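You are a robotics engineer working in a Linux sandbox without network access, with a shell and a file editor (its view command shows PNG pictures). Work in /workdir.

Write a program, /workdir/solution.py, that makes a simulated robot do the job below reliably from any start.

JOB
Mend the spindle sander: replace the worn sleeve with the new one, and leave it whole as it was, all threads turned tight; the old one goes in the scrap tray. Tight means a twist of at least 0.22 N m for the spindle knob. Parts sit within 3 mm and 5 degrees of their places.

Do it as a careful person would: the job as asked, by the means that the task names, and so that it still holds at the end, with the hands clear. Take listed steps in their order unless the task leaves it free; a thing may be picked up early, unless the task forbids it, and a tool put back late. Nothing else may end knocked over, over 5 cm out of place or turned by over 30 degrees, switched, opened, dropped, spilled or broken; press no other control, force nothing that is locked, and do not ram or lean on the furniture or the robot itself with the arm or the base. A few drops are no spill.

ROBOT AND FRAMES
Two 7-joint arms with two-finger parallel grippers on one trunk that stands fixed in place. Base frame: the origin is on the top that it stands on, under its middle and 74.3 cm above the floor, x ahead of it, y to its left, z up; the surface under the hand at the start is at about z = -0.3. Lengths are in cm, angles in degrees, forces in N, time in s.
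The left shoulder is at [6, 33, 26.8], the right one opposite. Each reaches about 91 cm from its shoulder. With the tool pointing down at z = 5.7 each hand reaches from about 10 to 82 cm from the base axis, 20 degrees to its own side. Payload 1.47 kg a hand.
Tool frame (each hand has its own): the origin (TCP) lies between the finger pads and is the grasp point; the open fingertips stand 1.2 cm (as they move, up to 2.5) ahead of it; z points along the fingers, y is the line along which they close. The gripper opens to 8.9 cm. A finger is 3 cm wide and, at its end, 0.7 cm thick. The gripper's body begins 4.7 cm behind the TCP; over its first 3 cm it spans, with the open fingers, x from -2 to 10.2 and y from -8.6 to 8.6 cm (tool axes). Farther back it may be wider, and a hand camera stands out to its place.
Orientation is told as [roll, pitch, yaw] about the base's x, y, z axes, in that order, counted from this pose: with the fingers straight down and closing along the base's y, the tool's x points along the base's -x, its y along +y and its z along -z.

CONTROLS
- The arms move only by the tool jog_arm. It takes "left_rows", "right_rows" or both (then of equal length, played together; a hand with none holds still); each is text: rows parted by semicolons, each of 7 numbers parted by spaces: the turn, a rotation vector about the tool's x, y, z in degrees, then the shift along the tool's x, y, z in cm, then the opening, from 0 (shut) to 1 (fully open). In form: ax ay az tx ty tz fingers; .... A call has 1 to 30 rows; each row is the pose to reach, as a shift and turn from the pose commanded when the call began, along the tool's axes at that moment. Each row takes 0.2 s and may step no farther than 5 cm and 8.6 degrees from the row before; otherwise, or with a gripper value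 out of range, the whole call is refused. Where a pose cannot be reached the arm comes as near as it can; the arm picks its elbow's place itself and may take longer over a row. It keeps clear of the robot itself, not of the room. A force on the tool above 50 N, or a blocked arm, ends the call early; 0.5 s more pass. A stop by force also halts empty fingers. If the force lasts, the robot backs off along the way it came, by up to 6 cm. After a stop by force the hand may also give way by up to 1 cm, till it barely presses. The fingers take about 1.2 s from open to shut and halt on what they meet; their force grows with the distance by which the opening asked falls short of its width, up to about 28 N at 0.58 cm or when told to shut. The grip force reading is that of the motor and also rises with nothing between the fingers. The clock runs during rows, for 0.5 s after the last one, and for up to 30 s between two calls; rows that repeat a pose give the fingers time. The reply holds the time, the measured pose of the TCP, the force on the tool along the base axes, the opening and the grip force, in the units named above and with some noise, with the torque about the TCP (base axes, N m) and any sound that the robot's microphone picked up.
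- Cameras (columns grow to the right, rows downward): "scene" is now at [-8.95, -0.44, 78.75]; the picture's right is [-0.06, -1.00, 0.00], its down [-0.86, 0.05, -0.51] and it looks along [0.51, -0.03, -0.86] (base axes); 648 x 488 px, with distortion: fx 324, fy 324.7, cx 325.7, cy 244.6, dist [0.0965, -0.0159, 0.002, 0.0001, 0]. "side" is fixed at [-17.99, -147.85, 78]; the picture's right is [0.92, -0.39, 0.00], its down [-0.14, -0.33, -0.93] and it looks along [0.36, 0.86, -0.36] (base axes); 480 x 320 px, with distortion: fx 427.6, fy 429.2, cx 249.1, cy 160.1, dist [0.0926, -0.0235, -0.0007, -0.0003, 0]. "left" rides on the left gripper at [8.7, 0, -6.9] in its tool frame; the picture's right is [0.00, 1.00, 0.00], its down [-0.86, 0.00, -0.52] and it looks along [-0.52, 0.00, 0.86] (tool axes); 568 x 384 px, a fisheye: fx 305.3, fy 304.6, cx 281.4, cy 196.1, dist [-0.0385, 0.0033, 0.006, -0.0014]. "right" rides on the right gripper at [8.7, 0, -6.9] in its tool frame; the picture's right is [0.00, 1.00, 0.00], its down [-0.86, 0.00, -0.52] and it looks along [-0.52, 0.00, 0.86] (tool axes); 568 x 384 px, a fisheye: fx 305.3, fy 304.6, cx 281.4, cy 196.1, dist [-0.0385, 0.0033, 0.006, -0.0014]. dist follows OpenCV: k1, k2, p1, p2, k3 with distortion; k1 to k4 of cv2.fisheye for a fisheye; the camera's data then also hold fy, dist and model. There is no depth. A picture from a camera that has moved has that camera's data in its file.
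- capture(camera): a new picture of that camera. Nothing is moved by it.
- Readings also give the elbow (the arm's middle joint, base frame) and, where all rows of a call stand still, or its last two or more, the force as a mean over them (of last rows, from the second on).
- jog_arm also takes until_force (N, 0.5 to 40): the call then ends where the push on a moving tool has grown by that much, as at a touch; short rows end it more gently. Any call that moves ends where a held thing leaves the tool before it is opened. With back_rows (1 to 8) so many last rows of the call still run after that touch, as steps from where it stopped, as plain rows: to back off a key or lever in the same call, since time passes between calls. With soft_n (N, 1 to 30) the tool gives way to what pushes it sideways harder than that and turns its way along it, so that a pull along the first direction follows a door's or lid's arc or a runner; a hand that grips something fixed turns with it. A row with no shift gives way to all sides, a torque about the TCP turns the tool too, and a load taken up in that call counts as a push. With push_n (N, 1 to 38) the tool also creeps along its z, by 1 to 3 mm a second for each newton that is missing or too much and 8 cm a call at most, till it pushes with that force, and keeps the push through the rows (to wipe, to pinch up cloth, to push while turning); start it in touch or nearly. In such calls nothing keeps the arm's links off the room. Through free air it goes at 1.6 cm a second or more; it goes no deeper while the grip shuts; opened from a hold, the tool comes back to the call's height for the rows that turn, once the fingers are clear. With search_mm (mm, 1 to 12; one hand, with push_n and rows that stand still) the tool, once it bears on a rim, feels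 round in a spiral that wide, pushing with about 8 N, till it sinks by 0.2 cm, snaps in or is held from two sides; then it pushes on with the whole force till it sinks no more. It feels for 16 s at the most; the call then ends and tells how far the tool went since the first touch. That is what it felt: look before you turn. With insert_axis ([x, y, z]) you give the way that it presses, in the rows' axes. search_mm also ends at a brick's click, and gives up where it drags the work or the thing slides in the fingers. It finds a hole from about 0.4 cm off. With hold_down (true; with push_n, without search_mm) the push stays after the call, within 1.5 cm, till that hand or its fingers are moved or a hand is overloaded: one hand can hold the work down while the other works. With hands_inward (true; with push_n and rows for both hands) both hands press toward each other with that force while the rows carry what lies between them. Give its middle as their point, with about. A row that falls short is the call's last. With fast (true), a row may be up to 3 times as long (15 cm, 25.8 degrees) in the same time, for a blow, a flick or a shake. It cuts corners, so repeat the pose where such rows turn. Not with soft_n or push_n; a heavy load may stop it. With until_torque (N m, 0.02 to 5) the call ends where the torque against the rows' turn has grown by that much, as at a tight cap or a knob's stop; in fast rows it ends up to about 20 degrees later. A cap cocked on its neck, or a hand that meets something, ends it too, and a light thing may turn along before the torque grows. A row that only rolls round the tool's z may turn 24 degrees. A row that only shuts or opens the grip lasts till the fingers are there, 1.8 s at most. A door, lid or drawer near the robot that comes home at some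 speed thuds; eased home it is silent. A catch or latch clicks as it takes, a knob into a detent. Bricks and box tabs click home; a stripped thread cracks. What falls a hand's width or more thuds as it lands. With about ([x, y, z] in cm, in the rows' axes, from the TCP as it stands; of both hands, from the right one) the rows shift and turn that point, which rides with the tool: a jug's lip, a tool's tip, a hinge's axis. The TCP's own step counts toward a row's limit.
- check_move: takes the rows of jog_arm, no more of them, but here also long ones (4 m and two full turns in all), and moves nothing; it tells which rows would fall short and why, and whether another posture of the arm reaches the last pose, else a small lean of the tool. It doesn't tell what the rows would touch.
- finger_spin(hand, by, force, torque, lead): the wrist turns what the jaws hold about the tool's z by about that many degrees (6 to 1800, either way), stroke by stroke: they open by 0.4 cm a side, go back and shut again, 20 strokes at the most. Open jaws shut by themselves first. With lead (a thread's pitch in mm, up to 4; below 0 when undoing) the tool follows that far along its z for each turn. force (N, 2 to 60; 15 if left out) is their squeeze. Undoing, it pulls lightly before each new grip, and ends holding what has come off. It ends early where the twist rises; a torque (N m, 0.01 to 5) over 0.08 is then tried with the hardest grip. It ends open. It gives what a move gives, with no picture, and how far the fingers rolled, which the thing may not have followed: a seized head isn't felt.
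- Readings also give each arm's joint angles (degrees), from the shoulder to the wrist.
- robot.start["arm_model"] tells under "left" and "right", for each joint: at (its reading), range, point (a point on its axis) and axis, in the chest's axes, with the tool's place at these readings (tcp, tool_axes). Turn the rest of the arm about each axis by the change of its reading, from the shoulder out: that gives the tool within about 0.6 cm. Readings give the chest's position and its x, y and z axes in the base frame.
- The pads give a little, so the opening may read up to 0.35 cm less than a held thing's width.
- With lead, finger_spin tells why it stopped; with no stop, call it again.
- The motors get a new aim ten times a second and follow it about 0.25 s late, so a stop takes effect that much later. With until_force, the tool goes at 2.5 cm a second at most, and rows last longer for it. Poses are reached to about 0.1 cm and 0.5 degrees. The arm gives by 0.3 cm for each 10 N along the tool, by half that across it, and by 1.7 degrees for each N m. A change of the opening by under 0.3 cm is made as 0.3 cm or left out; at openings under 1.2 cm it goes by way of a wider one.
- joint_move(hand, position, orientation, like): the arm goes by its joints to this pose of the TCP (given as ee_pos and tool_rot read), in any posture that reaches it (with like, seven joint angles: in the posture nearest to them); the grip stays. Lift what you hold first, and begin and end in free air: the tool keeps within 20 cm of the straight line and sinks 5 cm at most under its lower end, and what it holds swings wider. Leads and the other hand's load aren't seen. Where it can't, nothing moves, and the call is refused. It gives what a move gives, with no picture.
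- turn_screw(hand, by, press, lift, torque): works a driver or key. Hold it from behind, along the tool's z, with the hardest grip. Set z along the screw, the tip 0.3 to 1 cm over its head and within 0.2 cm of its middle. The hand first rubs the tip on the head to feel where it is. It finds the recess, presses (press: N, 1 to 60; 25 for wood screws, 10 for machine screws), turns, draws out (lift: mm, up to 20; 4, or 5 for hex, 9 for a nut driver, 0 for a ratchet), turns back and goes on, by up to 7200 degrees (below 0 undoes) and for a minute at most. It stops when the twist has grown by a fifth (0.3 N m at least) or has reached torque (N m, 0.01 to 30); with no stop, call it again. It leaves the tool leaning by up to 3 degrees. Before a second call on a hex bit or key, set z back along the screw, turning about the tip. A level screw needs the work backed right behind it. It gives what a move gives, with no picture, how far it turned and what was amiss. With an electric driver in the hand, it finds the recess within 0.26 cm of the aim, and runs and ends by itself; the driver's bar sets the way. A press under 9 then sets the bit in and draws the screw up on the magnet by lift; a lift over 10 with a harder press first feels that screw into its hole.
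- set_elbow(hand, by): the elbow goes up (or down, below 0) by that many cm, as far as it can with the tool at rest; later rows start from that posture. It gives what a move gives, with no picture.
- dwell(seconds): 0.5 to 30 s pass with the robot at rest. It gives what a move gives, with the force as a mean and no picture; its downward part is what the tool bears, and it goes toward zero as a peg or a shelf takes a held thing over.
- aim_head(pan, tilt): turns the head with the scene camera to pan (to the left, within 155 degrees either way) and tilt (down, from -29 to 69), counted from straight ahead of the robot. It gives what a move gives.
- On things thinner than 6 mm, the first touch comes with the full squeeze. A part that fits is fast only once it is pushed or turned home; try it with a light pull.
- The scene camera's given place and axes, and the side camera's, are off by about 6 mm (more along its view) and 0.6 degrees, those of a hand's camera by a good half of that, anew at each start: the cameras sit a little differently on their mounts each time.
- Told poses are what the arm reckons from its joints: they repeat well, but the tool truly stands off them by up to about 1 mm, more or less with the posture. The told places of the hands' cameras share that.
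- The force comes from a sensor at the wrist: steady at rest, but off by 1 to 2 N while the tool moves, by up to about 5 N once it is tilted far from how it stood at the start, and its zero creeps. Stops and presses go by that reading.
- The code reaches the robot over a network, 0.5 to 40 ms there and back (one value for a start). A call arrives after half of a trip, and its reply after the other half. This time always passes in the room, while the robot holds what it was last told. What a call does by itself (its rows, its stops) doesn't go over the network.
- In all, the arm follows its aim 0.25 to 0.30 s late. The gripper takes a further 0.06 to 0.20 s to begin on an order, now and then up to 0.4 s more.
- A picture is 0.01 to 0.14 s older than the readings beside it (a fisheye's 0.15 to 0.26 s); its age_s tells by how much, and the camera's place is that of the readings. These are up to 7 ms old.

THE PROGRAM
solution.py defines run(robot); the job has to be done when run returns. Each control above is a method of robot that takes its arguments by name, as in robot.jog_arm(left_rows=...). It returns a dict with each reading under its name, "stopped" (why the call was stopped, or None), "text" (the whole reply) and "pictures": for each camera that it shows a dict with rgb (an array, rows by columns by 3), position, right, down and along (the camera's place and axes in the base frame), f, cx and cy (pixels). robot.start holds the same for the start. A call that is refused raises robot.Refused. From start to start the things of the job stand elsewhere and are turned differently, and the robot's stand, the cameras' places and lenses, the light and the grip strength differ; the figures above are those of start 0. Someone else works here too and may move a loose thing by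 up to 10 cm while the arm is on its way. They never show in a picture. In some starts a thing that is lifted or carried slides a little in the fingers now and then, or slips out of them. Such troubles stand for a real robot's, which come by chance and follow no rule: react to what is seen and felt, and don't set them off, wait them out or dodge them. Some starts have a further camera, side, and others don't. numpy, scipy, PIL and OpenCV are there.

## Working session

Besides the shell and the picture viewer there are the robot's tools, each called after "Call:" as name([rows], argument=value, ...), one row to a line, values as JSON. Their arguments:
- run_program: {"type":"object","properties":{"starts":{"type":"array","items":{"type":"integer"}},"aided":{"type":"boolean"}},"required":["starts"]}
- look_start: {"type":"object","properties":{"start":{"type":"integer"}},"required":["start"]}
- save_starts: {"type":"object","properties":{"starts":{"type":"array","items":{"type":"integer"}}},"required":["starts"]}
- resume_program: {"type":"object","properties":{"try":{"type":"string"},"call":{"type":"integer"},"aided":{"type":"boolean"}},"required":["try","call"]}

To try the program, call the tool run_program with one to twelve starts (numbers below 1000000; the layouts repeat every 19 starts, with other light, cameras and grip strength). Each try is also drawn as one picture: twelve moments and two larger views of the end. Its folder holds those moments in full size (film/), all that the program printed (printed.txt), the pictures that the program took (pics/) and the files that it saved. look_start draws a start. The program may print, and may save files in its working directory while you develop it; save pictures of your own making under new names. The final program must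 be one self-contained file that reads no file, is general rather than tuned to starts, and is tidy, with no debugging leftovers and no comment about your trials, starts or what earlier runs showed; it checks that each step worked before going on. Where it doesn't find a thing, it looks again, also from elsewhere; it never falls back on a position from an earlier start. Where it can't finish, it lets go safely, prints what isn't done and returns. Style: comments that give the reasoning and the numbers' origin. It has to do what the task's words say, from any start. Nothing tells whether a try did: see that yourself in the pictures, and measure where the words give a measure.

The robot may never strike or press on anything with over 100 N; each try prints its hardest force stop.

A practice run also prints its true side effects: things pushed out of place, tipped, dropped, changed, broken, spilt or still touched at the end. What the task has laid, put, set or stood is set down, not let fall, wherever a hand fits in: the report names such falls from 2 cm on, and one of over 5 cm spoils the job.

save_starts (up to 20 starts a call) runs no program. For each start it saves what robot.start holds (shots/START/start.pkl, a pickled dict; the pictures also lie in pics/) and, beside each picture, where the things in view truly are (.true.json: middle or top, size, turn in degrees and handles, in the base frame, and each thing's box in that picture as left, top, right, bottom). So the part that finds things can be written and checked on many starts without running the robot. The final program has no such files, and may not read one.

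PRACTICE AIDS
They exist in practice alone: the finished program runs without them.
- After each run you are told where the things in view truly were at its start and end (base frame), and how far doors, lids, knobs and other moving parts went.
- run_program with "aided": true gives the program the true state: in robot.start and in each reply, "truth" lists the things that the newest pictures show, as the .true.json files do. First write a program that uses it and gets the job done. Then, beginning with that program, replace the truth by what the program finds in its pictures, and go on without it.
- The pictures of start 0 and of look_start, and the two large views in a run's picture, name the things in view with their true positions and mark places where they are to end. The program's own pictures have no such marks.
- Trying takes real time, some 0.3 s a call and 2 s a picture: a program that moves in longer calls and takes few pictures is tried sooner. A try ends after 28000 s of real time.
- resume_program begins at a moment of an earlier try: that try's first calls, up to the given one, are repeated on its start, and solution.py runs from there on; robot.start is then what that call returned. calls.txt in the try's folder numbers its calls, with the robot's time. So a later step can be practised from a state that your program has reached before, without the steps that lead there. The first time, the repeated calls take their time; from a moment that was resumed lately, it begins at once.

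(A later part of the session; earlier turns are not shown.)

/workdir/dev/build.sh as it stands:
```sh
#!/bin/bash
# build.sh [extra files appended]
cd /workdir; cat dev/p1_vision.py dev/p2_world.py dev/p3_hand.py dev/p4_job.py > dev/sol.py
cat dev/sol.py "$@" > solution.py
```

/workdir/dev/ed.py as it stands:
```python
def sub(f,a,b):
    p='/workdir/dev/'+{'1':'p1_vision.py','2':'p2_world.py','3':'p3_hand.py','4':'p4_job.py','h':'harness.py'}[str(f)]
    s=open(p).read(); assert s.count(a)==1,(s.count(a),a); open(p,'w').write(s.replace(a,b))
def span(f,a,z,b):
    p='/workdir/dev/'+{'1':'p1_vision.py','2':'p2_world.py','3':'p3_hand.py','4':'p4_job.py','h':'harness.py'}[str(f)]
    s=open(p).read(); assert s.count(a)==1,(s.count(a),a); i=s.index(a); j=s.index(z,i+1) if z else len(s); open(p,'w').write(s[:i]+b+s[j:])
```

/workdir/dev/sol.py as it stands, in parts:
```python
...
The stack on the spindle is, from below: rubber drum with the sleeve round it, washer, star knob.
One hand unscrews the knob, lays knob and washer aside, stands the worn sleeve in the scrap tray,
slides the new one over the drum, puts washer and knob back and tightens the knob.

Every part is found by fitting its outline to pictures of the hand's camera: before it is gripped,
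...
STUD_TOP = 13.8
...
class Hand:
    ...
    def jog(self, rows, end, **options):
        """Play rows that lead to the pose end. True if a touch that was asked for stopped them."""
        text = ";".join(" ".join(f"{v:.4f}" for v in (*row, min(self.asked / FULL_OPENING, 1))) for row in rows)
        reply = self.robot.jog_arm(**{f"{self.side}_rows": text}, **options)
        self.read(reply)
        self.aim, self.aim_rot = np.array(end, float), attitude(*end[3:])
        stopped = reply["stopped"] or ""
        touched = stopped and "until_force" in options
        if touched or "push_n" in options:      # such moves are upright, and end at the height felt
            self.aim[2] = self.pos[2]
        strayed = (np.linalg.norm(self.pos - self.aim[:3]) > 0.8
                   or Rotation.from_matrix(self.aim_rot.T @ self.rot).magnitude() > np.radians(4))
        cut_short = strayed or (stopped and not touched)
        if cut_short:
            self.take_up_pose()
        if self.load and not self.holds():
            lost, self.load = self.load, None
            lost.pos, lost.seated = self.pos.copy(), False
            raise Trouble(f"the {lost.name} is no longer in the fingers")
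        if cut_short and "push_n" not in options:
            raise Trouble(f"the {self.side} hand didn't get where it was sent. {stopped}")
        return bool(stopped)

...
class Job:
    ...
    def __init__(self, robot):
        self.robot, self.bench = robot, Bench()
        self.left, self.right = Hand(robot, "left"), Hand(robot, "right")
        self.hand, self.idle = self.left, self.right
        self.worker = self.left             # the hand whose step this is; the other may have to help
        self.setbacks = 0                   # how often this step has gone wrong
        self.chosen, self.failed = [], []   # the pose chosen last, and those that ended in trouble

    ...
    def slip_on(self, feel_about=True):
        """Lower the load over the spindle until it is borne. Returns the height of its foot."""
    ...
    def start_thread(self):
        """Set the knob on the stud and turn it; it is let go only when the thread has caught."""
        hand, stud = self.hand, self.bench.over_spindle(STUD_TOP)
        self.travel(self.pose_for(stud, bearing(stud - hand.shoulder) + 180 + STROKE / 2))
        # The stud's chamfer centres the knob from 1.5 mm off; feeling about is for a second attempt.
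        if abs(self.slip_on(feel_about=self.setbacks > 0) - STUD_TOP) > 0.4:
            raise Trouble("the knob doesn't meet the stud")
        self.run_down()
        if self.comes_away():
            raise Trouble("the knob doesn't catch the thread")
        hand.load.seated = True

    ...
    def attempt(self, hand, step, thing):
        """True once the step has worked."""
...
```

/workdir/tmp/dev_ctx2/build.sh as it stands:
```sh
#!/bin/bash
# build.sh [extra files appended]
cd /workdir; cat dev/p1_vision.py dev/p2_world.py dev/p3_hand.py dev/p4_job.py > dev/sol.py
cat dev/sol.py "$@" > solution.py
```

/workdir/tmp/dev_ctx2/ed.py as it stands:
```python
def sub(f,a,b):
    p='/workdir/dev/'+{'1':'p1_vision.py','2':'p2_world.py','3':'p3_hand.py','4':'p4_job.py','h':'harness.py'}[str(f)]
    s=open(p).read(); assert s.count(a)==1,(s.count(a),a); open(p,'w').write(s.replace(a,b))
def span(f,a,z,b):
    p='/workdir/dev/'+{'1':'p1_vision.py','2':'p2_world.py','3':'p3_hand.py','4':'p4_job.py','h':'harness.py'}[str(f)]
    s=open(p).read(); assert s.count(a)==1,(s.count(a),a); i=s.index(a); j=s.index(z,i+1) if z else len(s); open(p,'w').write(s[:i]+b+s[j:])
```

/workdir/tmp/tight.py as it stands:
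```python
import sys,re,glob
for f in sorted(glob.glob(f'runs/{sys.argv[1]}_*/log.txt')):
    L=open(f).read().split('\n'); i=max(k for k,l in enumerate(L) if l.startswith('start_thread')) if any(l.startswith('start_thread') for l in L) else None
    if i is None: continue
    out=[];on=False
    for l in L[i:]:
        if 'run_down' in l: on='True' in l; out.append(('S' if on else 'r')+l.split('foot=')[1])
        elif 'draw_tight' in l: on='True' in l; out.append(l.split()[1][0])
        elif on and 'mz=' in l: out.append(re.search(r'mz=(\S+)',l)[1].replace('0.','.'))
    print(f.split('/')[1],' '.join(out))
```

Call:
run_program(starts=[39,26,31,35,21,22,25,27,28,29,36,37])

```text
start 39: the program ran to its end; ended at 543 s after 329 calls; force stops 0; side effects: none; picture: runs/034_start39/film.png
truly, at the start (base frame, cm): new sleeve middle [17.1, 27.2, 3.4], turned -20.0 degrees; drum washer middle [22.2, 4.1, 12.2], turned -87.0 degrees; spindle knob middle [22.2, 4.0, 13.9], turned -87.0 degrees; worn sleeve middle [22.2, 4.1, 8.0], turned -87.0 degrees; scrap tray top [23.2, -17.8, 0.0], turned -87.0 degrees; leaflet middle [43.6, -21.1, 12.8], turned -85.0 degrees; pale diagonal middle [31.1, 46.1, 1.5], turned -87.0 degrees; pale diagonal middle [26.6, 45.9, 1.5], turned -87.0 degrees; scrap tray middle [23.2, -17.8, 1.6], turned -87.0 degrees; pale diagonal middle [22.1, 45.7, 1.5], turned -87.0 degrees
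truly, at the end (base frame, cm): new sleeve middle [22.2, 4.2, 8.0], turned -126.0 degrees; drum washer middle [22.2, 4.2, 12.2], turned -134.0 degrees; spindle knob middle [22.0, 4.2, 13.9], turned 169.0 degrees; worn sleeve middle [23.4, -17.9, 3.8], turned -103.0 degrees; scrap tray top [23.2, -17.8, 0.0], turned -87.0 degrees; scrap tray middle [23.2, -17.8, 1.6], turned -87.0 degrees; leaflet middle [43.6, -21.1, 12.8], turned -85.0 degrees
The sander has its new sleeve and the knob is tight; the worn sleeve i

start 26: the program ran to its end; ended at 508 s after 299 calls; force stops 0; side effects: none; picture: runs/034_start26/film.png
truly, at the start (base frame, cm): new sleeve middle [20.6, 17.7, 3.0], turned -16.0 degrees; drum washer middle [32.2, 0.0, 11.8], turned -87.0 degrees; spindle knob middle [32.2, -0.1, 13.5], turned -87.0 degrees; worn sleeve middle [32.2, 0.0, 7.6], turned -87.0 degrees; scrap tray top [33.2, -22.0, -0.4], turned -87.0 degrees; leaflet middle [57.4, -12.5, 12.4], turned -84.0 degrees; scrap tray middle [33.2, -22.0, 1.2], turned -87.0 degrees; pale diagonal middle [36.7, 41.8, 1.1], turned -87.0 degrees; pale diagonal middle [32.2, 41.6, 1.1], turned -87.0 degrees; pale diagonal middle [41.2, 42.0, 1.1], turned -87.0 degrees; pale diagonal middle [27.7, 41.4, 1.1], turned -87.0 degrees; diagonal holder middle [34.4, 41.7, 0.0], turned -87.0 degrees
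truly, at the end (base frame, cm): new sleeve middle [32.3, -0.1, 7.6], turned -12.0 degrees; drum washer middle [32.2, 0.0, 11.8], turned -89.0 degrees; spindle knob middle [32.3, -0.1, 13.5], turned -77.0 degrees; worn sleeve middle [33.3, -22.0, 3.4], turned -87.0 degrees; scrap tray top [33.2, -22.0, -0.4], turned -87.0 degrees; leaflet middle [57.4, -12.5, 12.4], turned -84.0 degrees; scrap tray middle [33.2, -22.0, 1.2], turned -87.0 degrees
The sander has its new sleeve and the knob is tight; the worn sleeve i

start 31: the program ran to its end; ended at 556 s after 335 calls; force stops 0; side effects: none; picture: runs/034_start31/film.png
truly, at the start (base frame, cm): new sleeve middle [17.4, 20.1, 2.9], turned -30.0 degrees; drum washer middle [24.7, 0.3, 11.8], turned -85.0 degrees; spindle knob middle [24.7, 0.2, 13.5], turned -85.0 degrees; worn sleeve middle [24.7, 0.3, 7.5], turned -85.0 degrees; scrap tray top [26.5, -21.6, -0.5], turned -85.0 degrees; leaflet middle [49.2, -18.2, 12.4], turned -76.0 degrees; scrap tray middle [26.5, -21.6, 1.1], turned -85.0 degrees; pale diagonal middle [32.0, 42.6, 1.0], turned -85.0 degrees; pale diagonal middle [27.5, 42.2, 1.0], turned -85.0 degrees; pale diagonal middle [23.0, 41.8, 1.0], turned -85.0 degrees; diagonal holder middle [25.2, 42.0, -0.1], turned -85.0 degrees; pale diagonal middle [18.5, 41.5, 1.0], turned -85.0 degrees
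truly, at the end (base frame, cm): new sleeve middle [24.7, 0.4, 7.5], turned -50.0 degrees; drum washer middle [24.6, 0.3, 11.8], turned -116.0 degrees; spindle knob middle [24.5, 0.4, 13.5], turned 168.0 degrees; worn sleeve middle [26.6, -21.8, 3.3], turned -130.0 degrees; scrap tray top [26.5, -21.6, -0.5], turned -85.0 degrees; scrap tray middle [26.5, -21.6, 1.1], turned -85.0 degrees; leaflet middle [49.2, -18.2, 12.4], turned -76.0 degrees
new sleeve not where it was seen
The sander has its new sleeve and the knob is tight; the worn sleeve i

start 35: the program ran to its end; ended at 525 s after 317 calls; force stops 0; side effects: none; picture: runs/034_start35/film.png
truly, at the start (base frame, cm): new sleeve middle [36.6, 5.0, 3.3], turned 69.0 degrees; drum washer middle [26.7, -7.3, 12.2], turned -93.0 degrees; spindle knob middle [26.7, -7.5, 13.9], turned -93.0 degrees; worn sleeve middle [26.7, -7.3, 7.9], turned -93.0 degrees; scrap tray top [25.7, -29.3, -0.1], turned -93.0 degrees; leaflet middle [46.2, -36.2, 12.8], turned -96.0 degrees; scrap tray middle [25.7, -29.3, 1.5], turned -93.0 degrees; pale diagonal middle [39.4, 33.6, 1.4], turned -93.0 degrees; pale diagonal middle [34.9, 33.8, 1.4], turned -93.0 degrees; pale diagonal middle [30.4, 34.0, 1.4], turned -93.0 degrees; diagonal holder middle [32.6, 33.9, 0.3], turned -93.0 degrees; pale diagonal middle [25.9, 34.2, 1.4], turned -93.0 degrees
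truly, at the end (base frame, cm): new sleeve middle [26.7, -7.4, 7.9], turned 77.0 degrees; drum washer middle [26.7, -7.3, 12.2], turned -52.0 degrees; spindle knob middle [26.6, -7.3, 13.9], turned 164.0 degrees; worn sleeve middle [26.7, -29.2, 3.7], turned -74.0 degrees; scrap tray top [25.7, -29.3, -0.1], turned -93.0 degrees; scrap tray middle [25.7, -29.3, 1.5], turned -93.0 degrees; leaflet middle [46.2, -36.2, 12.8], turned -96.0 degrees
washer not where it was seen
The sander has its new sleeve and the knob is tight; the worn sleeve i

start 21: the program ran to its end; ended at 494 s after 302 calls; force stops 0; side effects: none; picture: runs/034_start21/film.png
truly, at the start (base frame, cm): new sleeve middle [43.6, 23.3, 3.8], turned -58.0 degrees; drum washer middle [32.8, 1.1, 12.6], turned -94.0 degrees; spindle knob middle [32.8, 1.0, 14.3], turned -94.0 degrees; worn sleeve middle [32.8, 1.1, 8.4], turned -94.0 degrees; scrap tray top [31.1, -20.8, 0.4], turned -94.0 degrees; leaflet middle [58.2, -25.9, 13.2], turned -93.0 degrees; scrap tray middle [31.1, -20.8, 2.0], turned -94.0 degrees; pale diagonal middle [37.8, 42.4, 1.9], turned -94.0 degrees; pale diagonal middle [33.3, 42.7, 1.9], turned -94.0 degrees; pale diagonal middle [42.2, 42.0, 1.9], turned -94.0 degrees; pale diagonal middle [46.7, 41.7, 1.9], turned -94.0 degrees; diagonal holder middle [40.0, 42.2, 0.8], turned -94.0 degrees
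truly, at the end (base frame, cm): new sleeve middle [32.8, 1.2, 8.4], turned -59.0 degrees; drum washer middle [32.7, 1.2, 12.6], turned -93.0 degrees; spindle knob middle [32.9, 1.2, 14.3], turned 33.0 degrees; worn sleeve middle [31.3, -20.9, 4.2], turned -94.0 degrees; scrap tray top [31.1, -20.8, 0.4], turned -94.0 degrees; scrap tray middle [31.1, -20.8, 2.0], turned -94.0 degrees; leaflet middle [58.2, -25.9, 13.2], turned -93.0 degrees
The sander has its new sleeve and the knob is tight; the worn sleeve i

start 22: the program ran to its end; ended at 596 s after 384 calls; force stops 0; side effects: none; picture: runs/034_start22/film.png
truly, at the start (base frame, cm): new sleeve middle [25.7, 20.0, 3.7], turned -161.0 degrees; drum washer middle [26.3, 0.5, 12.6], turned -86.0 degrees; spindle knob middle [26.3, 0.4, 14.3], turned -86.0 degrees; worn sleeve middle [26.3, 0.5, 8.3], turned -86.0 degrees; scrap tray top [27.7, -21.4, 0.3], turned -86.0 degrees; leaflet middle [48.4, -23.6, 13.2], turned -86.0 degrees; scrap tray middle [27.7, -21.4, 1.9], turned -86.0 degrees; pale diagonal middle [34.2, 42.7, 1.8], turned -86.0 degrees; pale diagonal middle [29.7, 42.4, 1.8], turned -86.0 degrees
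truly, at the end (base frame, cm): new sleeve middle [26.4, 0.5, 8.3], turned 129.0 degrees; drum washer middle [26.3, 0.5, 12.5], turned -54.0 degrees; spindle knob middle [26.4, 0.5, 14.2], turned -4.0 degrees; worn sleeve middle [27.9, -21.5, 4.1], turned -56.0 degrees; scrap tray top [27.8, -21.4, 0.3], turned -86.0 degrees; scrap tray middle [27.8, -21.4, 1.9], turned -86.0 degrees; leaflet middle [48.4, -23.6, 13.2], turned -86.0 degrees
new sleeve not where it was seen
The sander has its new sleeve and the knob is tight; the worn sleeve i

start 25: the program ran to its end; ended at 641 s after 395 calls; force stops 0; side effects: none; picture: runs/034_start25/film.png
truly, at the start (base frame, cm): new sleeve middle [43.1, 21.4, 3.0], turned -65.0 degrees; drum washer middle [28.0, 9.8, 11.8], turned -89.0 degrees; spindle knob middle [28.0, 9.7, 13.5], turned -89.0 degrees; worn sleeve middle [28.0, 9.8, 7.6], turned -89.0 degrees; scrap tray top [28.4, -12.2, -0.4], turned -89.0 degrees; scrap tray middle [28.4, -12.2, 1.2], turned -89.0 degrees; leaflet middle [54.3, -16.4, 12.5], turned -84.0 degrees; pale diagonal middle [38.0, 51.5, 1.1], turned -89.0 degrees; pale diagonal middle [33.5, 51.4, 1.1], turned -89.0 degrees; pale diagonal middle [29.0, 51.3, 1.1], turned -89.0 degrees; diagonal holder middle [31.2, 51.4, 0.0], turned -89.0 degrees; pale diagonal middle [24.5, 51.2, 1.1], turned -89.0 degrees
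truly, at the end (base frame, cm): new sleeve middle [28.0, 9.7, 7.6], turned -69.0 degrees; drum washer middle [28.0, 9.8, 11.8], turned -126.0 degrees; spindle knob middle [27.9, 9.9, 13.5], turned 148.0 degrees; worn sleeve middle [28.6, -12.0, 3.4], turned -119.0 degrees; scrap tray top [28.4, -12.2, -0.4], turned -89.0 degrees; scrap tray middle [28.4, -12.2, 1.2], turned -89.0 degrees; leaflet middle [54.3, -16.4, 12.5], turned -84.0 degrees
knob not where it was seen
left hand didn't get where it was sent. 
The sander has its new sleeve and the knob is tight; the worn sleeve i

start 27: the program ran to its end; ended at 514 s after 307 calls; force stops 0; side effects: none; picture: runs/034_start27/film.png
truly, at the start (base frame, cm): new sleeve middle [44.4, 21.7, 3.4], turned -131.0 degrees; drum washer middle [22.9, 9.4, 12.2], turned -91.0 degrees; spindle knob middle [22.9, 9.2, 13.9], turned -91.0 degrees; worn sleeve middle [22.9, 9.4, 8.0], turned -91.0 degrees; scrap tray top [22.5, -12.6, 0.0], turned -91.0 degrees; leaflet middle [48.3, -8.3, 12.8], turned -83.0 degrees; scrap tray middle [22.5, -12.6, 1.6], turned -91.0 degrees
truly, at the end (base frame, cm): new sleeve middle [22.9, 9.3, 7.9], turned 145.0 degrees; drum washer middle [22.8, 9.4, 12.2], turned -71.0 degrees; spindle knob middle [23.0, 9.3, 13.9], turned -12.0 degrees; worn sleeve middle [22.7, -12.5, 3.8], turned -132.0 degrees; scrap tray top [22.5, -12.6, 0.0], turned -91.0 degrees; scrap tray middle [22.5, -12.6, 1.6], turned -91.0 degrees; leaflet middle [48.3, -8.3, 12.8], turned -83.0 degrees
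The sander has its new sleeve and the knob is tight; the worn sleeve i

start 28: the program ran to its end; ended at 518 s after 318 calls; force stops 0; side effects: none; picture: runs/034_start28/film.png
truly, at the start (base frame, cm): new sleeve middle [27.1, 20.2, 3.3], turned -10.0 degrees; drum washer middle [26.7, 4.7, 12.1], turned -97.0 degrees; spindle knob middle [26.7, 4.6, 13.8], turned -97.0 degrees; worn sleeve middle [26.7, 4.7, 7.9], turned -97.0 degrees; scrap tray top [24.1, -17.1, -0.1], turned -97.0 degrees; leaflet middle [47.5, -16.4, 12.7], turned -103.0 degrees; scrap tray middle [24.1, -17.1, 1.5], turned -97.0 degrees
truly, at the end (base frame, cm): new sleeve middle [26.8, 4.7, 7.9], turned -11.0 degrees; drum washer middle [26.7, 4.7, 12.1], turned -152.0 degrees; spindle knob middle [26.9, 4.8, 13.8], turned 33.0 degrees; worn sleeve middle [24.2, -17.1, 3.7], turned -108.0 degrees; scrap tray top [24.1, -17.1, -0.1], turned -97.0 degrees; scrap tray middle [24.1, -17.1, 1.5], turned -97.0 degrees; leaflet middle [47.5, -16.4, 12.7], turned -103.0 degrees
new sleeve not where it was seen
The sander has its new sleeve and the knob is tight; the worn sleeve i

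start 29: the program ran to its end; ended at 490 s after 298 calls; force stops 0; side effects: none; picture: runs/034_start29/film.png
truly, at the start (base frame, cm): new sleeve middle [35.3, 30.2, 3.6], turned 118.0 degrees; drum washer middle [33.0, 13.1, 12.4], turned -89.0 degrees; spindle knob middle [33.0, 13.0, 14.1], turned -89.0 degrees; worn sleeve middle [33.0, 13.1, 8.2], turned -89.0 degrees; scrap tray top [33.5, -8.9, 0.2], turned -89.0 degrees; leaflet middle [60.3, -7.5, 13.1], turned -85.0 degrees; scrap tray middle [33.5, -8.9, 1.8], turned -89.0 degrees; pale diagonal middle [33.8, 54.7, 1.7], turned -89.0 degrees; pale diagonal middle [38.3, 54.8, 1.7], turned -89.0 degrees; pale diagonal middle [29.3, 54.6, 1.7], turned -89.0 degrees; pale diagonal middle [42.8, 54.9, 1.7], turned -89.0 degrees
truly, at the end (base frame, cm): new sleeve middle [33.0, 13.1, 8.2], turned 88.0 degrees; drum washer middle [32.9, 13.2, 12.5], turned -105.0 degrees; spindle knob middle [33.1, 13.2, 14.2], turned 49.0 degrees; worn sleeve middle [33.5, -8.8, 4.0], turned -89.0 degrees; scrap tray top [33.5, -8.9, 0.2], turned -89.0 degrees; scrap tray middle [33.5, -8.9, 1.8], turned -89.0 degrees; leaflet middle [60.3, -7.5, 13.1], turned -85.0 degrees
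The sander has its new sleeve and the knob is tight; the worn sleeve i

start 36: the program ran to its end; ended at 516 s after 314 calls; force stops 0; side effects: none; picture: runs/034_start36/film.png
truly, at the start (base frame, cm): new sleeve middle [24.9, 19.7, 3.5], turned 71.0 degrees; drum washer middle [27.8, 0.3, 12.3], turned -95.0 degrees; spindle knob middle [27.8, 0.1, 14.0], turned -95.0 degrees; worn sleeve middle [27.8, 0.3, 8.1], turned -95.0 degrees; scrap tray top [26.0, -21.6, 0.1], turned -95.0 degrees; leaflet middle [52.6, -18.1, 12.9], turned -89.0 degrees; scrap tray middle [26.0, -21.6, 1.7], turned -95.0 degrees
truly, at the end (base frame, cm): new sleeve middle [27.7, 0.3, 8.1], turned 70.0 degrees; drum washer middle [27.7, 0.2, 12.3], turned -159.0 degrees; spindle knob middle [27.9, 0.4, 14.0], turned 28.0 degrees; worn sleeve middle [26.0, -21.7, 3.9], turned -94.0 degrees; scrap tray top [26.0, -21.6, 0.1], turned -95.0 degrees; scrap tray middle [26.0, -21.6, 1.7], turned -95.0 degrees; leaflet middle [52.6, -18.1, 12.9], turned -89.0 degrees
washer not where it was seen
The sander has its new sleeve and the knob is tight; the worn sleeve i

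start 37: the program ran to its end; ended at 550 s after 321 calls; force stops 0; side effects: none; picture: runs/034_start37/film.png
truly, at the start (base frame, cm): new sleeve middle [17.5, 16.5, 3.8], turned 150.0 degrees; drum washer middle [26.3, -0.4, 12.6], turned -94.0 degrees; spindle knob middle [26.3, -0.6, 14.3], turned -94.0 degrees; worn sleeve middle [26.3, -0.4, 8.4], turned -94.0 degrees; scrap tray top [24.7, -22.4, 0.4], turned -94.0 degrees; leaflet middle [49.8, -24.0, 13.2], turned -83.0 degrees; scrap tray middle [24.7, -22.4, 2.0], turned -94.0 degrees
truly, at the end (base frame, cm): new sleeve middle [26.4, -0.4, 8.4], turned 122.0 degrees; drum washer middle [26.3, -0.4, 12.6], turned -97.0 degrees; spindle knob middle [26.2, -0.5, 14.3], turned -132.0 degrees; worn sleeve middle [24.8, -22.3, 4.2], turned -94.0 degrees; scrap tray top [24.7, -22.4, 0.4], turned -94.0 degrees; scrap tray middle [24.7, -22.4, 2.0], turned -94.0 degrees; leaflet middle [49.8, -24.0, 13.2], turned -83.0 degrees
The sander has its new sleeve and the knob is tight; the worn sleeve i
```

```bash
cd /workdir; cp dev/sol.py tmp/sol_034.py; grep -B14 -A12 "didn't get" runs/034_start25/log.txt | cut -c1-165; python tmp/tight.py 034 | cut -c1-200; python tmp/stats.py 034 | cut -c1-220 | head -30
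```

```text
slip_on
    256 pic#35 left
  check_load knob sup=([0.97], 1) in=[-0.06, -0.16, 1.71] tilt=0.9 foot=[-0.02, 0.03, 14.78] 
    257 jog l  t=405.0 p=[28.19, 9.88, 16.51] r=[0.0, 0.1, -82.7] f=[0.6, -0.5, -0.1] mz=0.0 o=3.66 g=27.5 q3,7=31,129  
    258 jog l {'until_force': 2.5} t=407.5 p=[28.13, 9.88, 15.86] r=[0.0, 0.1, -82.7] f=[-0.4, -0.5, 0.2] mz=0.0 o=3.66 g=28.2 q3,7=31,129 stopped in row 10 (left ha
    259 jog l {'push_n': 5, 'search_mm': 3} t=424.4 p=[28.04, 10.11, 16.0] r=[0.0, -0.3, -79.1] f=[3.9, -8.6, 0.5] mz=0.01 o=3.74 g=27.9 q3,7=32,132  ['the left tool
    261 pic#36 left
  check_load knob sup=([0.82, 0.79, 0.79], 22) in=[-0.07, -0.17, 1.64] tilt=1.7 foot=[-0.12, 0.15, 13.9] 
    262 jog l {'push_n': 3, 'until_torque': 0.15} t=430.9 p=[27.72, 9.92, 16.01] r=[-0.7, 0.1, 5.4] f=[0.1, -9.4, 4.3] mz=-0.03 o=3.74 g=27.9 q3,7=-14,-122  
  run_down False foot=13.91
    263 jog l {'until_force': 5} t=432.4 p=[27.72, 9.91, 16.01] r=[-0.7, 0.0, 5.4] f=[0.8, -1.2, 0.2] mz=-0.01 o=3.74 g=28.6 q3,7=-14,-122 stopped in row 5 (left han
screw_down
    264 jog l  t=433.5 p=[27.72, 9.91, 16.01] r=[-0.7, 0.0, 5.4] f=[0.4, -0.4, 0.2] mz=-0.01 o=5.14 g=0.0 q3,7=-14,-122  
    265 jog l  t=436.5 p=[27.75, 9.96, 16.03] r=[0.2, -0.8, -99.1] f=[0.5, -0.4, -0.1] mz=-0.01 o=5.14 g=0.1 q3,7=32,111  
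PRINT Trouble: the left hand didn't get where it was sent. 
fasten knob
take_off knob
    267 jog l  t=439.2 p=[27.86, 9.91, 18.75] r=[-0.1, 0.2, -151.8] f=[0.7, -0.5, 0.2] mz=-0.01 o=5.14 g=0.1 q3,7=22,65  
    268 jog l  t=442.0 p=[27.99, 9.75, 19.14] r=[-0.1, -0.2, 133.0] f=[0.1, -0.6, -0.2] mz=-0.01 o=5.14 g=0.0 q3,7=8,-4  
    270 pic#37 left
  locate knob seated=True sup=([0.86], 1) z=13.69 yaw=23
unscrew
    271 jog l  t=445.8 p=[27.99, 9.86, 18.49] r=[0.1, -0.2, 68.8] f=[0.6, -0.4, 0.4] mz=-0.01 o=5.14 g=0.0 q3,7=-2,-64  
    272 jog l  t=448.4 p=[28.0, 9.97, 18.53] r=[-0.1, 0.0, 4.8] f=[0.4, -0.5, -0.3] mz=0.0 o=5.14 g=0.0 q3,7=-15,-122  
    273 jog l {'until_force': 4} t=450.1 p=[28.0, 9.96, 15.71] r=[0.0, 0.0, 4.9] f=[0.8, -0.5, 0.1] mz=0.0 o=5.14 g=0.1 q3,7=-15,-122  
    274 jog l  t=451.5 p=[28.0, 9.94, 15.73] r=[0.0, 0.0, 4.9] f=[0.4, -1.5, 0.3] mz=-0.01 o=3.66 g=28.1 q3,7=-15,-122  
  grip knob sup=([], 0) in=[-0.0, -0.12, 1.57]
034_start21 r13.61 r13.52 r13.42 r13.33 r13.23 r13.14 S13.06 .41 .19 .71 .73 .79 .74 T .02 .01 .03 .21 .67 .5 .27 .59 .51 T .02 .01 .02
034_start22 r13.55 r13.41 r13.29 r13.13 r13.02 r12.86 S12.79 .03 .06 .05 .09 .07 .16 .33 .23 .37 .34 .05 .45 .25 .21 .56 .24 .32 .46 .32 .21 .32 .26 .43 F F T .01 .01 .0 .01
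034_start25 r13.56 r13.47 r13.39 r13.30 r13.16 r13.09 r12.99 S12.97 .13 .16 .14 .15 .19 .19 .21 .2 .29 .25 .31 .4 .39 .37 .53 .49 .49 .63 F F T .0 -.01 -.01 -.01
034_start26 r13.56 r13.45 r13.33 r13.21 r13.10 r13.00 S12.90 .36 .6 .62 .64 .52 T .01 .01 .01 .01 .31 .4 .59 .44 .44 .52 T .01 .0 .01
034_start27 r13.56 r13.45 r13.37 r13.26 r13.15 r13.06 r12.98 S12.88 .2 .13 .28 .48 .62 .75 .72 F T .0 .02 .02
034_start28 r13.57 r13.45 r13.35 r13.22 r13.09 r13.00 S12.89 .39 .52 .63 .73 .78 T .0 .01 .0 -.09 .72 .63 .56 .52 T .0 .0 .0 .0
034_start29 r13.61 r13.52 r13.45 r13.32 r13.21 r13.12 S12.96 .13 .34 .6 .39 .8 .73 .52 T .0 -.01 -.01 .16 .58 .49 .53 .49 T -.01 -.01 -.01
034_start31 r13.61 r13.52 r13.45 r13.37 r13.28 r13.19 S13.10 .3 .5 .59 .73 .81 T .0 .0 .0 .04 .71 .7 .58 .61 T .0 .0 -.01 .0
034_start35 r13.62 r13.48 r13.35 r13.25 r13.17 r13.04 S12.98 .12 .2 .7 .46 .8 .91 T .01 -.01 .01 .03 .64 .69 .57 .59 T .0 .0 -.01
034_start36 r13.52 r13.44 r13.33 r13.23 r13.12 r13.03 S12.97 .21 .48 .5 .66 .81 T .01 .0 .0 -.13 .5 .66 .62 .64 T .0 .01 .0 .0
034_start37 r13.61 r13.47 r13.36 r13.25 r13.13 r13.01 S12.90 .49 .41 .51 .53 .52 T .0 .0 .0 .27 .24 .45 .46 .31 .39 .68 .82 T .0 .0 .0
034_start39 r13.57 r13.47 r13.37 r13.25 r13.13 r12.99 r12.89 S12.86 .36 .24 .16 .7 .3 .78 .59 .47 T -.02 -.01 -.01 .0 .62 .48 .53 .52 T -.01 -.01 -.01 -.01
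034_start28   sight new sleeve False match=([-0.0], 1) pos=[27.06, 20.19, 3.25] tilt=0.0 
034_start29   sight scrap tray False match=([0.18], 1) pos=False tilt=0.0 
grip sup knob            n=13 [0.77 0.83 0.92]
grip sup new sleeve      n=16 [0.83 0.94 0.99]
grip sup washer          n=12 [0.88 0.92 0.97]
locate sup knob          n=25 [0.75 0.88 0.96]
locate sup new sleeve    n=12 [0.55 0.91 0.98]
locate sup washer        n=12 [0.72 0.86 0.94]
locate z knob            n=25 [13.06 13.08 13.69]
locate z new sleeve      n=12 [4.58 4.59 4.63]
locate z washer          n=12 [12.21 12.23 12.25]
max force                n=12 [ 5.7   7.81 12.5 ]
search knob              n=2 [1. 1. 1.]
search new sleeve        n=4 [1. 1. 1.]
sight knob               n=27 [0.76 0.86 0.96]
sight new sleeve         n=34 [0.45 0.66 0.75]
sight sander             n=36 [0.46 0.97 1.  ]
sight scrap tray         n=24 [0.4  0.52 0.69]
sight washer             n=28 [0.68 0.83 0.92]
sight worn sleeve        n=12 [0.51 0.58 0.62]
swing                    n=2594 [-51.  18.  66.]
```

```bash
cd /workdir; grep -h -B1 -A2 "search_mm" runs/034_start*/log.txt | grep -v "pic#\|check_load" | sed 's/ o=.*q3,7=[-0-9,]*//; s/stopped in row.*/STOP/' | cut -c1-520 | head -16; grep -A60 "^screw_down" runs/034_start22/log.txt | tail -22 | cut -c1-130;  grep "locate new sleeve seated=True" runs/034*/log.txt | cut -c1-90 | sort -t'[' -k2 | head -3
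```

```text
    258 jog l {'until_force': 2.5} t=407.5 p=[28.13, 9.88, 15.86] r=[0.0, 0.1, -82.7] f=[-0.4, -0.5, 0.2] mz=0.0 STOP
    259 jog l {'push_n': 5, 'search_mm': 3} t=424.4 p=[28.04, 10.11, 16.0] r=[0.0, -0.3, -79.1] f=[3.9, -8.6, 0.5] mz=0.01  ['the left tool went since the first touch: [-0.1, 0.24, 0.14]']
--
    301 jog l {'until_force': 2.5} t=503.0 p=[28.13, 9.86, 15.8] r=[0.0, 0.2, -83.1] f=[1.7, -2.8, -1.1] mz=0.0 STOP
    302 jog l {'push_n': 5, 'search_mm': 3} t=506.9 p=[28.13, 9.86, 15.8] r=[0.0, 0.2, -83.1] f=[0.0, -0.8, 0.3] mz=-0.03 STOP
--
    189 jog l {'until_force': 2.5} t=316.1 p=[32.34, -0.09, 18.05] r=[0.1, -0.1, 135.0] f=[0.0, 0.0, 0.0] mz=-0.01 STOP
    190 jog l {'push_n': 5, 'search_mm': 3} t=329.1 p=[32.47, -0.25, 10.15] r=[-0.1, -0.5, 134.9] f=[-0.2, 0.0, 0.8] mz=-0.01 STOP
    191 jog l {'until_force': 2.5} t=330.4 p=[32.47, -0.23, 10.16] r=[0.2, -0.1, 134.9] f=[-0.3, 0.0, 0.6] mz=-0.01 STOP
--
    226 jog l {'until_force': 2.5} t=368.4 p=[24.85, 0.29, 16.26] r=[-0.1, 0.1, 164.8] f=[0.1, 0.1, -0.6] mz=0.0 STOP
    227 jog l {'push_n': 5, 'search_mm': 3} t=381.0 p=[24.81, 0.36, 10.1] r=[0.5, 0.1, 164.6] f=[-0.6, -1.1, -0.2] mz=0.02 STOP
    228 jog l {'until_force': 2.5} t=382.3 p=[24.8, 0.35, 10.1] r=[0.3, 0.1, 164.7] f=[-0.5, -0.6, -0.5] mz=0.01 STOP
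--
    195 jog l {'until_force': 2.5} t=321.8 p=[26.96, -7.39, 12.91] r=[-0.1, 0.2, 135.2] f=[-0.7, -0.2, -0.1] mz=0.0 STOP
    196 jog l {'push_n': 5, 'search_mm': 3} t=331.7 p=[26.98, -7.64, 10.09] r=[-0.5, -0.2, 135.1] f=[-0.3, 1.3, 1.4] mz=0.01 STOP
    316 jog l  t=530.6 p=[26.29, 0.59, 15.48] r=[0.0, 0.1, -82.0] f=[-1.6, -0.6, 0.0] mz=0.01 o=3.68 g=28.2 q3,7=48,144  
  grip knob sup=([], 0) in=[0.05, -0.11, 1.51]
    317 jog l {'push_n': 3, 'until_torque': 0.15} t=533.8 p=[26.09, 0.42, 15.41] r=[0.1, -0.2, 134.4] f=[0.1, -0.8, 1.0] mz=-0.02 
  run_down True foot=12.79
    318 jog l  t=534.5 p=[26.08, 0.42, 15.41] r=[0.1, -0.2, 130.7] f=[0.4, -0.5, -0.3] mz=0.03 o=3.68 g=27.7 q3,7=28,3  
    319 jog l  t=535.3 p=[26.07, 0.43, 15.4] r=[0.0, -0.3, 126.8] f=[-0.6, 0.3, 0.7] mz=0.06 o=3.68 g=27.7 q3,7=28,-1  
    320 jog l  t=536.2 p=[26.06, 0.43, 15.4] r=[0.0, -0.3, 122.8] f=[0.3, -0.5, 0.2] mz=0.05 o=3.68 g=28.0 q3,7=28,-5  
    321 jog l  t=537.0 p=[26.05, 0.44, 15.4] r=[0.1, -0.3, 119.0] f=[0.5, 0.1, -0.2] mz=0.09 o=3.68 g=27.6 q3,7=27,-8  
    322 jog l  t=537.7 p=[26.05, 0.45, 15.4] r=[0.1, -0.3, 115.1] f=[0.5, 0.1, -0.5] mz=0.07 o=3.68 g=28.0 q3,7=27,-12  
    323 jog l  t=538.5 p=[26.04, 0.45, 15.39] r=[0.1, -0.3, 111.0] f=[0.0, 0.4, 0.3] mz=0.16 o=3.68 g=27.6 q3,7=26,-16  
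    324 jog l  t=539.3 p=[26.04, 0.46, 15.39] r=[0.1, -0.3, 107.1] f=[0.4, 0.2, 0.1] mz=0.33 o=3.68 g=28.0 q3,7=26,-20  
    325 jog l  t=540.1 p=[26.01, 0.45, 15.36] r=[0.1, -0.3, 103.4] f=[3.3, 0.1, 0.0] mz=0.23 o=3.68 g=27.7 q3,7=26,-23  
    326 jog l  t=540.8 p=[26.01, 0.46, 15.36] r=[0.1, -0.2, 99.6] f=[4.4, -3.7, -0.2] mz=0.37 o=3.68 g=27.5 q3,7=25,-27  
    327 jog l  t=541.6 p=[26.0, 0.47, 15.36] r=[0.1, -0.2, 95.6] f=[3.9, -2.6, -0.3] mz=0.34 o=3.68 g=27.6 q3,7=25,-31  
    328 jog l  t=542.4 p=[26.0, 0.48, 15.36] r=[0.1, -0.2, 91.2] f=[4.1, -2.4, -0.1] mz=0.05 o=3.68 g=27.9 q3,7=24,-35  
    329 jog l  t=543.2 p=[26.0, 0.5, 15.36] r=[0.2, -0.2, 87.2] f=[4.5, -3.2, -0.3] mz=0.45 o=3.72 g=28.1 q3,7=24,-39  
    330 jog l  t=543.9 p=[26.02, 0.53, 15.37] r=[0.1, -0.1, 83.1] f=[4.2, -2.3, -0.3] mz=0.25 o=3.72 g=28.5 q3,7=23,-43  
    331 jog l  t=544.7 p=[26.02, 0.54, 15.37] r=[0.2, 0.0, 79.4] f=[4.5, -3.0, -0.3] mz=0.21 o=3.72 g=28.6 q3,7=23,-47  
    332 jog l  t=545.5 p=[26.03, 0.56, 15.38] r=[0.2, 0.0, 76.0] f=[3.8, -3.2, -0.1] mz=0.56 o=3.72 g=28.1 q3,7=22,-50  
    333 jog l  t=546.2 p=[26.07, 0.61, 15.37] r=[0.2, 0.1, 71.3] f=[4.0, -0.7, 1.0] mz=0.24 o=3.76 g=28.2 q3,7=22,-55  
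    334 jog l  t=547.0 p=[26.09, 0.6, 15.36] r=[0.2, -0.1, 67.4] f=[4.8, -2.1, -0.1] mz=0.32 o=3.76 g=27.3 q3,7=21,-59  
    335 jog l  t=547.9 p=[26.1, 0.61, 15.36] r=[0.3, -0.1, 63.6] f=[6.7, -4.8, 0.3] mz=0.46 o=3.76 g=27.8 q3,7=21,-62  
runs/034_start35/log.txt:  locate new sleeve seated=True sup=([0.55], 1) z=4.59 yaw=0
runs/034_start37/log.txt:  locate new sleeve seated=True sup=([0.77], 1) z=4.59 yaw=0
runs/034_start26/log.txt:  locate new sleeve seated=True sup=([0.83], 1) z=4.58 yaw=0
```

```bash
cd /workdir; grep -ho "'heard[^']*'" runs/0*/log.txt | sed 's/[0-9.]\+/N/g' | sort | uniq -c | sort -rn | head; grep -h "search_mm" runs/034_start26/log.txt | cut -c150-700; tail -42 runs/034_start22/log.txt | grep -v "pic#" | sed 's/.* r=\[[^,]*,[^,]*, \([^]]*\)\].*mz=\([^ ]*\) o=\([^ ]*\).*/\1:\2:\3/' | tr '\n' ' ' | cut -c1-1300; echo
```

```text
     47 'heard: thud'
      3 'heard: thud, thud'
topped in row 3 (left hand): it sank and bears again, or is held from two sides; the commanded pose is now th ['the left tool went since the first touch: [0.11, -0.17, -0.65]']
-111.0:0.31:3.8 -116.0:0.07:3.8 -119.8:0.13:3.8 -123.8:0.2:3.8 -127.8:0.14:3.8 -131.6:0.17:3.8 -135.1:0.6:3.8 -139.1:0.47:3.8 -143.8:0.12:3.8 -147.7:0.18:3.8 -151.1:0.46:3.8 -155.2:0.33:3.8 -159.5:0.29:3.8 -163.3:0.39:3.8 -167.7:0.25:3.8 -171.3:0.33:3.8 -175.1:0.4:3.8 -179.3:0.39:3.8 176.9:0.44:3.8   draw_tight False 176.8:0.01:5.24 -74.7:0.01:5.24 -74.9:0.01:5.24 -74.8:-0.04:3.8   grip knob sup=([], 0) in=[-0.01, 0.04, 1.59] -78.0:0.34:3.8 -82.2:0.39:3.76 -86.1:0.37:3.72 -89.6:0.51:3.68 -93.9:0.4:3.68 -97.2:0.73:3.72 -101.5:0.65:3.76 -105.8:0.57:3.8   draw_tight True -105.8:0.01:5.24 -165.1:0.01:5.24 122.2:0.0:5.24   locate knob seated=True sup=([0.76], 1) z=13.07 yaw=70 122.3:0.01:5.24 PRINT The sander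 has its new sleeve and the knob is tight; the worn sleeve is in the scrap tray. cpu 5.476837912 
```

```bash
cd /workdir; awk '/run_down True/{f=1} f' runs/034_start22/log.txt | grep -v "pic#" | sed 's/.* p=\[\([^]]*\)\] r=\[[^,]*,[^,]*, \([-0-9]*\)[^]]*\] f=\[\([^]]*\)\].*mz=\([^ ]*\) o=\([^ ]*\).*/\2:\4/' | tr '\n' ' ' | cut -c1-1200; echo; ls runs/034_start22 runs/034_start22/film; cat runs/034_start22/printed.txt
```

```text
  run_down True foot=12.79 130:0.03 126:0.06 122:0.05 119:0.09 115:0.07 111:0.16 107:0.33 103:0.23 99:0.37 95:0.34 91:0.05 87:0.45 83:0.25 79:0.21 76:0.56 71:0.24 67:0.32 63:0.46 59:0.32 55:0.21 51:0.32 47:0.26 43:0.43   draw_tight False 43:0.01 -99:0.0 -100:0.01 -100:0.05   grip knob sup=([], 0) in=[-0.01, -0.01, 1.66] -104:0.04 -108:0.04 -111:0.31 -116:0.07 -119:0.13 -123:0.2 -127:0.14 -131:0.17 -135:0.6 -139:0.47 -143:0.12 -147:0.18 -151:0.46 -155:0.33 -159:0.29 -163:0.39 -167:0.25 -171:0.33 -175:0.4 -179:0.39 176:0.44   draw_tight False 176:0.01 -74:0.01 -74:0.01 -74:-0.04   grip knob sup=([], 0) in=[-0.01, 0.04, 1.59] -78:0.34 -82:0.39 -86:0.37 -89:0.51 -93:0.4 -97:0.73 -101:0.65 -105:0.57   draw_tight True -105:0.01 -165:0.01 122:0.0   locate knob seated=True sup=([0.76], 1) z=13.07 yaw=70 122:0.01 PRINT The sander has its new sleeve and the knob is tight; the worn sleeve is in the scrap tray. cpu 5.476837912 

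runs/034_start22:
calls.txt
film
film.png
heights.npy
log.pkl
log.txt
pics
printed.txt
solution.py

runs/034_start22/film:
00_0s.png
01_19s.png
02_44s.png
03_84s.png
04_110s.png
05_140s.png
06_179s.png
07_230s.png
08_287s.png
09_402s.png
10_498s.png
11_596s.png
new sleeve not where it was seen
The sander has its new sleeve and the knob is tight; the worn sleeve i
```

```bash
cd /workdir/dev; python - <<'E'
from ed import *
sub(3,'''        cut_short = strayed or (stopped and not touched)
        if cut_short:
''','''        cut_short = strayed or (stopped and not touched)
        if cut_short or "search_mm" in options:
''')
sub(4,'''        # The stud's chamfer centres the knob from 1.5 mm off; feeling about is for a second attempt.
        if abs(self.slip_on(feel_about=self.setbacks > 0) - STUD_TOP) > 0.4:''','''        # The stud's chamfer centres the knob from 1.5 mm off; feeling about is for a second attempt.
        self.threadings += 1
        if abs(self.slip_on(feel_about=self.threadings > 1) - STUD_TOP) > 0.4:''')
sub(4,'''        self.chosen, self.failed = [], []   #''','''        self.threadings = 0                 # how often the knob has been set on the stud
        self.chosen, self.failed = [], []   #''')
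sub(1,'''One hand unscrews the knob, lays knob and washer aside, stands the worn sleeve in the scrap tray,
slides the new one over the drum, puts washer and knob back and tightens the knob.
''','''The left hand unscrews the knob and lays knob and washer aside. The right hand draws off the worn
sleeve and stands it in the scrap tray. The left hand slides the new one over the drum, puts washer
and knob back and tightens the knob.
''')
E
cd ..; dev/build.sh; awk 'length>112{print FILENAME":"FNR": "length": "$0}' dev/p?_*.py
```

```text
dev/p1_vision.py:260: 113:     return only(ring, (np.hypot(*at_washer[:, :2].T) > WASHER_R + 0.4) & (ring[0][:, :2] @ unit(eye[:2]) > -1.5))
dev/p2_world.py:127: 117:         heights[self.tray.covers(self.cells) & ~self.tray.covers(self.cells, -1.0) & (heights < TRAY_RIM)] = TRAY_RIM
dev/p2_world.py:152: 114:             cost -= 900 / room * np.minimum(ndimage.distance_transform_edt(np.pad(free, 1))[1:-1, 1:-1] / room, 1)
dev/p2_world.py:169: 117:             return [spot - height * UP for spot in spots(view, thing.material, self.z + height, size, middle, reach)]
dev/p2_world.py:203: 123:         middle = cloud.reshape(-1, 3)[ndimage.gaussian_filter(coloured.reshape(21, 21, -1), 2.5, mode="constant").argmax()]
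dev/p2_world.py:217: 114:         support, rot, pos = refine(views, thing.shape, rot, pos, spread, reaches=(1.5 * coarse, coarse, band / 2))
dev/p2_world.py:218: 118:         alike = (self.worn, self.new) if thing in (self.worn, self.new) else (thing,)   # only colour tells them apart
dev/p4_job.py:46: 117:             self.travel(np.array([*(leaving.shoulder + 38 * heading(outward))[:2], TALLEST + 8, outward + twist, 0]))
dev/p4_job.py:97: 113:             pose = np.array([*(shoulder + radius * heading(angle))[:2], self.bench.z + height, angle + twist, 0])
dev/p4_job.py:142: 115:         pose = self.bench.detect_tumbled([self.look_at(place, 20, twist) for twist in (80, 180, 280)], part, place)
dev/p4_job.py:211: 113:         pos = part.pos + part.grip_height * top - 1.1 * rot[:, 2] + (across.max() + across.min()) / 2 * rot[:, 1]
dev/p4_job.py:228: 124:             ways.append((top, yaw, lean, 60 * (lean != 0) if part.upright() else abs(standing - np.clip(standing, *LEANS))))
dev/p4_job.py:229: 114:         if part.half == SLEEVE_HALF and abs(axis[2]) < 0.15:    # rolled against something, it is free at its ends
dev/p4_job.py:266: 117:         support, rot, pos = refine([view], part.shape, part.rot, part.pos, ON_FLOOR, reaches=(0.7, 0.35, 0.15, 0.08))
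dev/p4_job.py:297: 114:         return np.array([*(place - rot @ foot)[:2], place[2] - (hand.load_body() @ rot.T)[:, 2].min(), yaw, lean])
dev/p4_job.py:341: 120:         hand.follow(np.vstack([line(pose, high, 0.3), line(high, low, 0.06), line(low, seat, 0.17)]), until_force=TOUCH)
dev/p4_job.py:489: 113:         if bench.tray.covers(sleeve.pos, -1) and self.setbacks > 4:     # it fell in, and can't be stood up there
```

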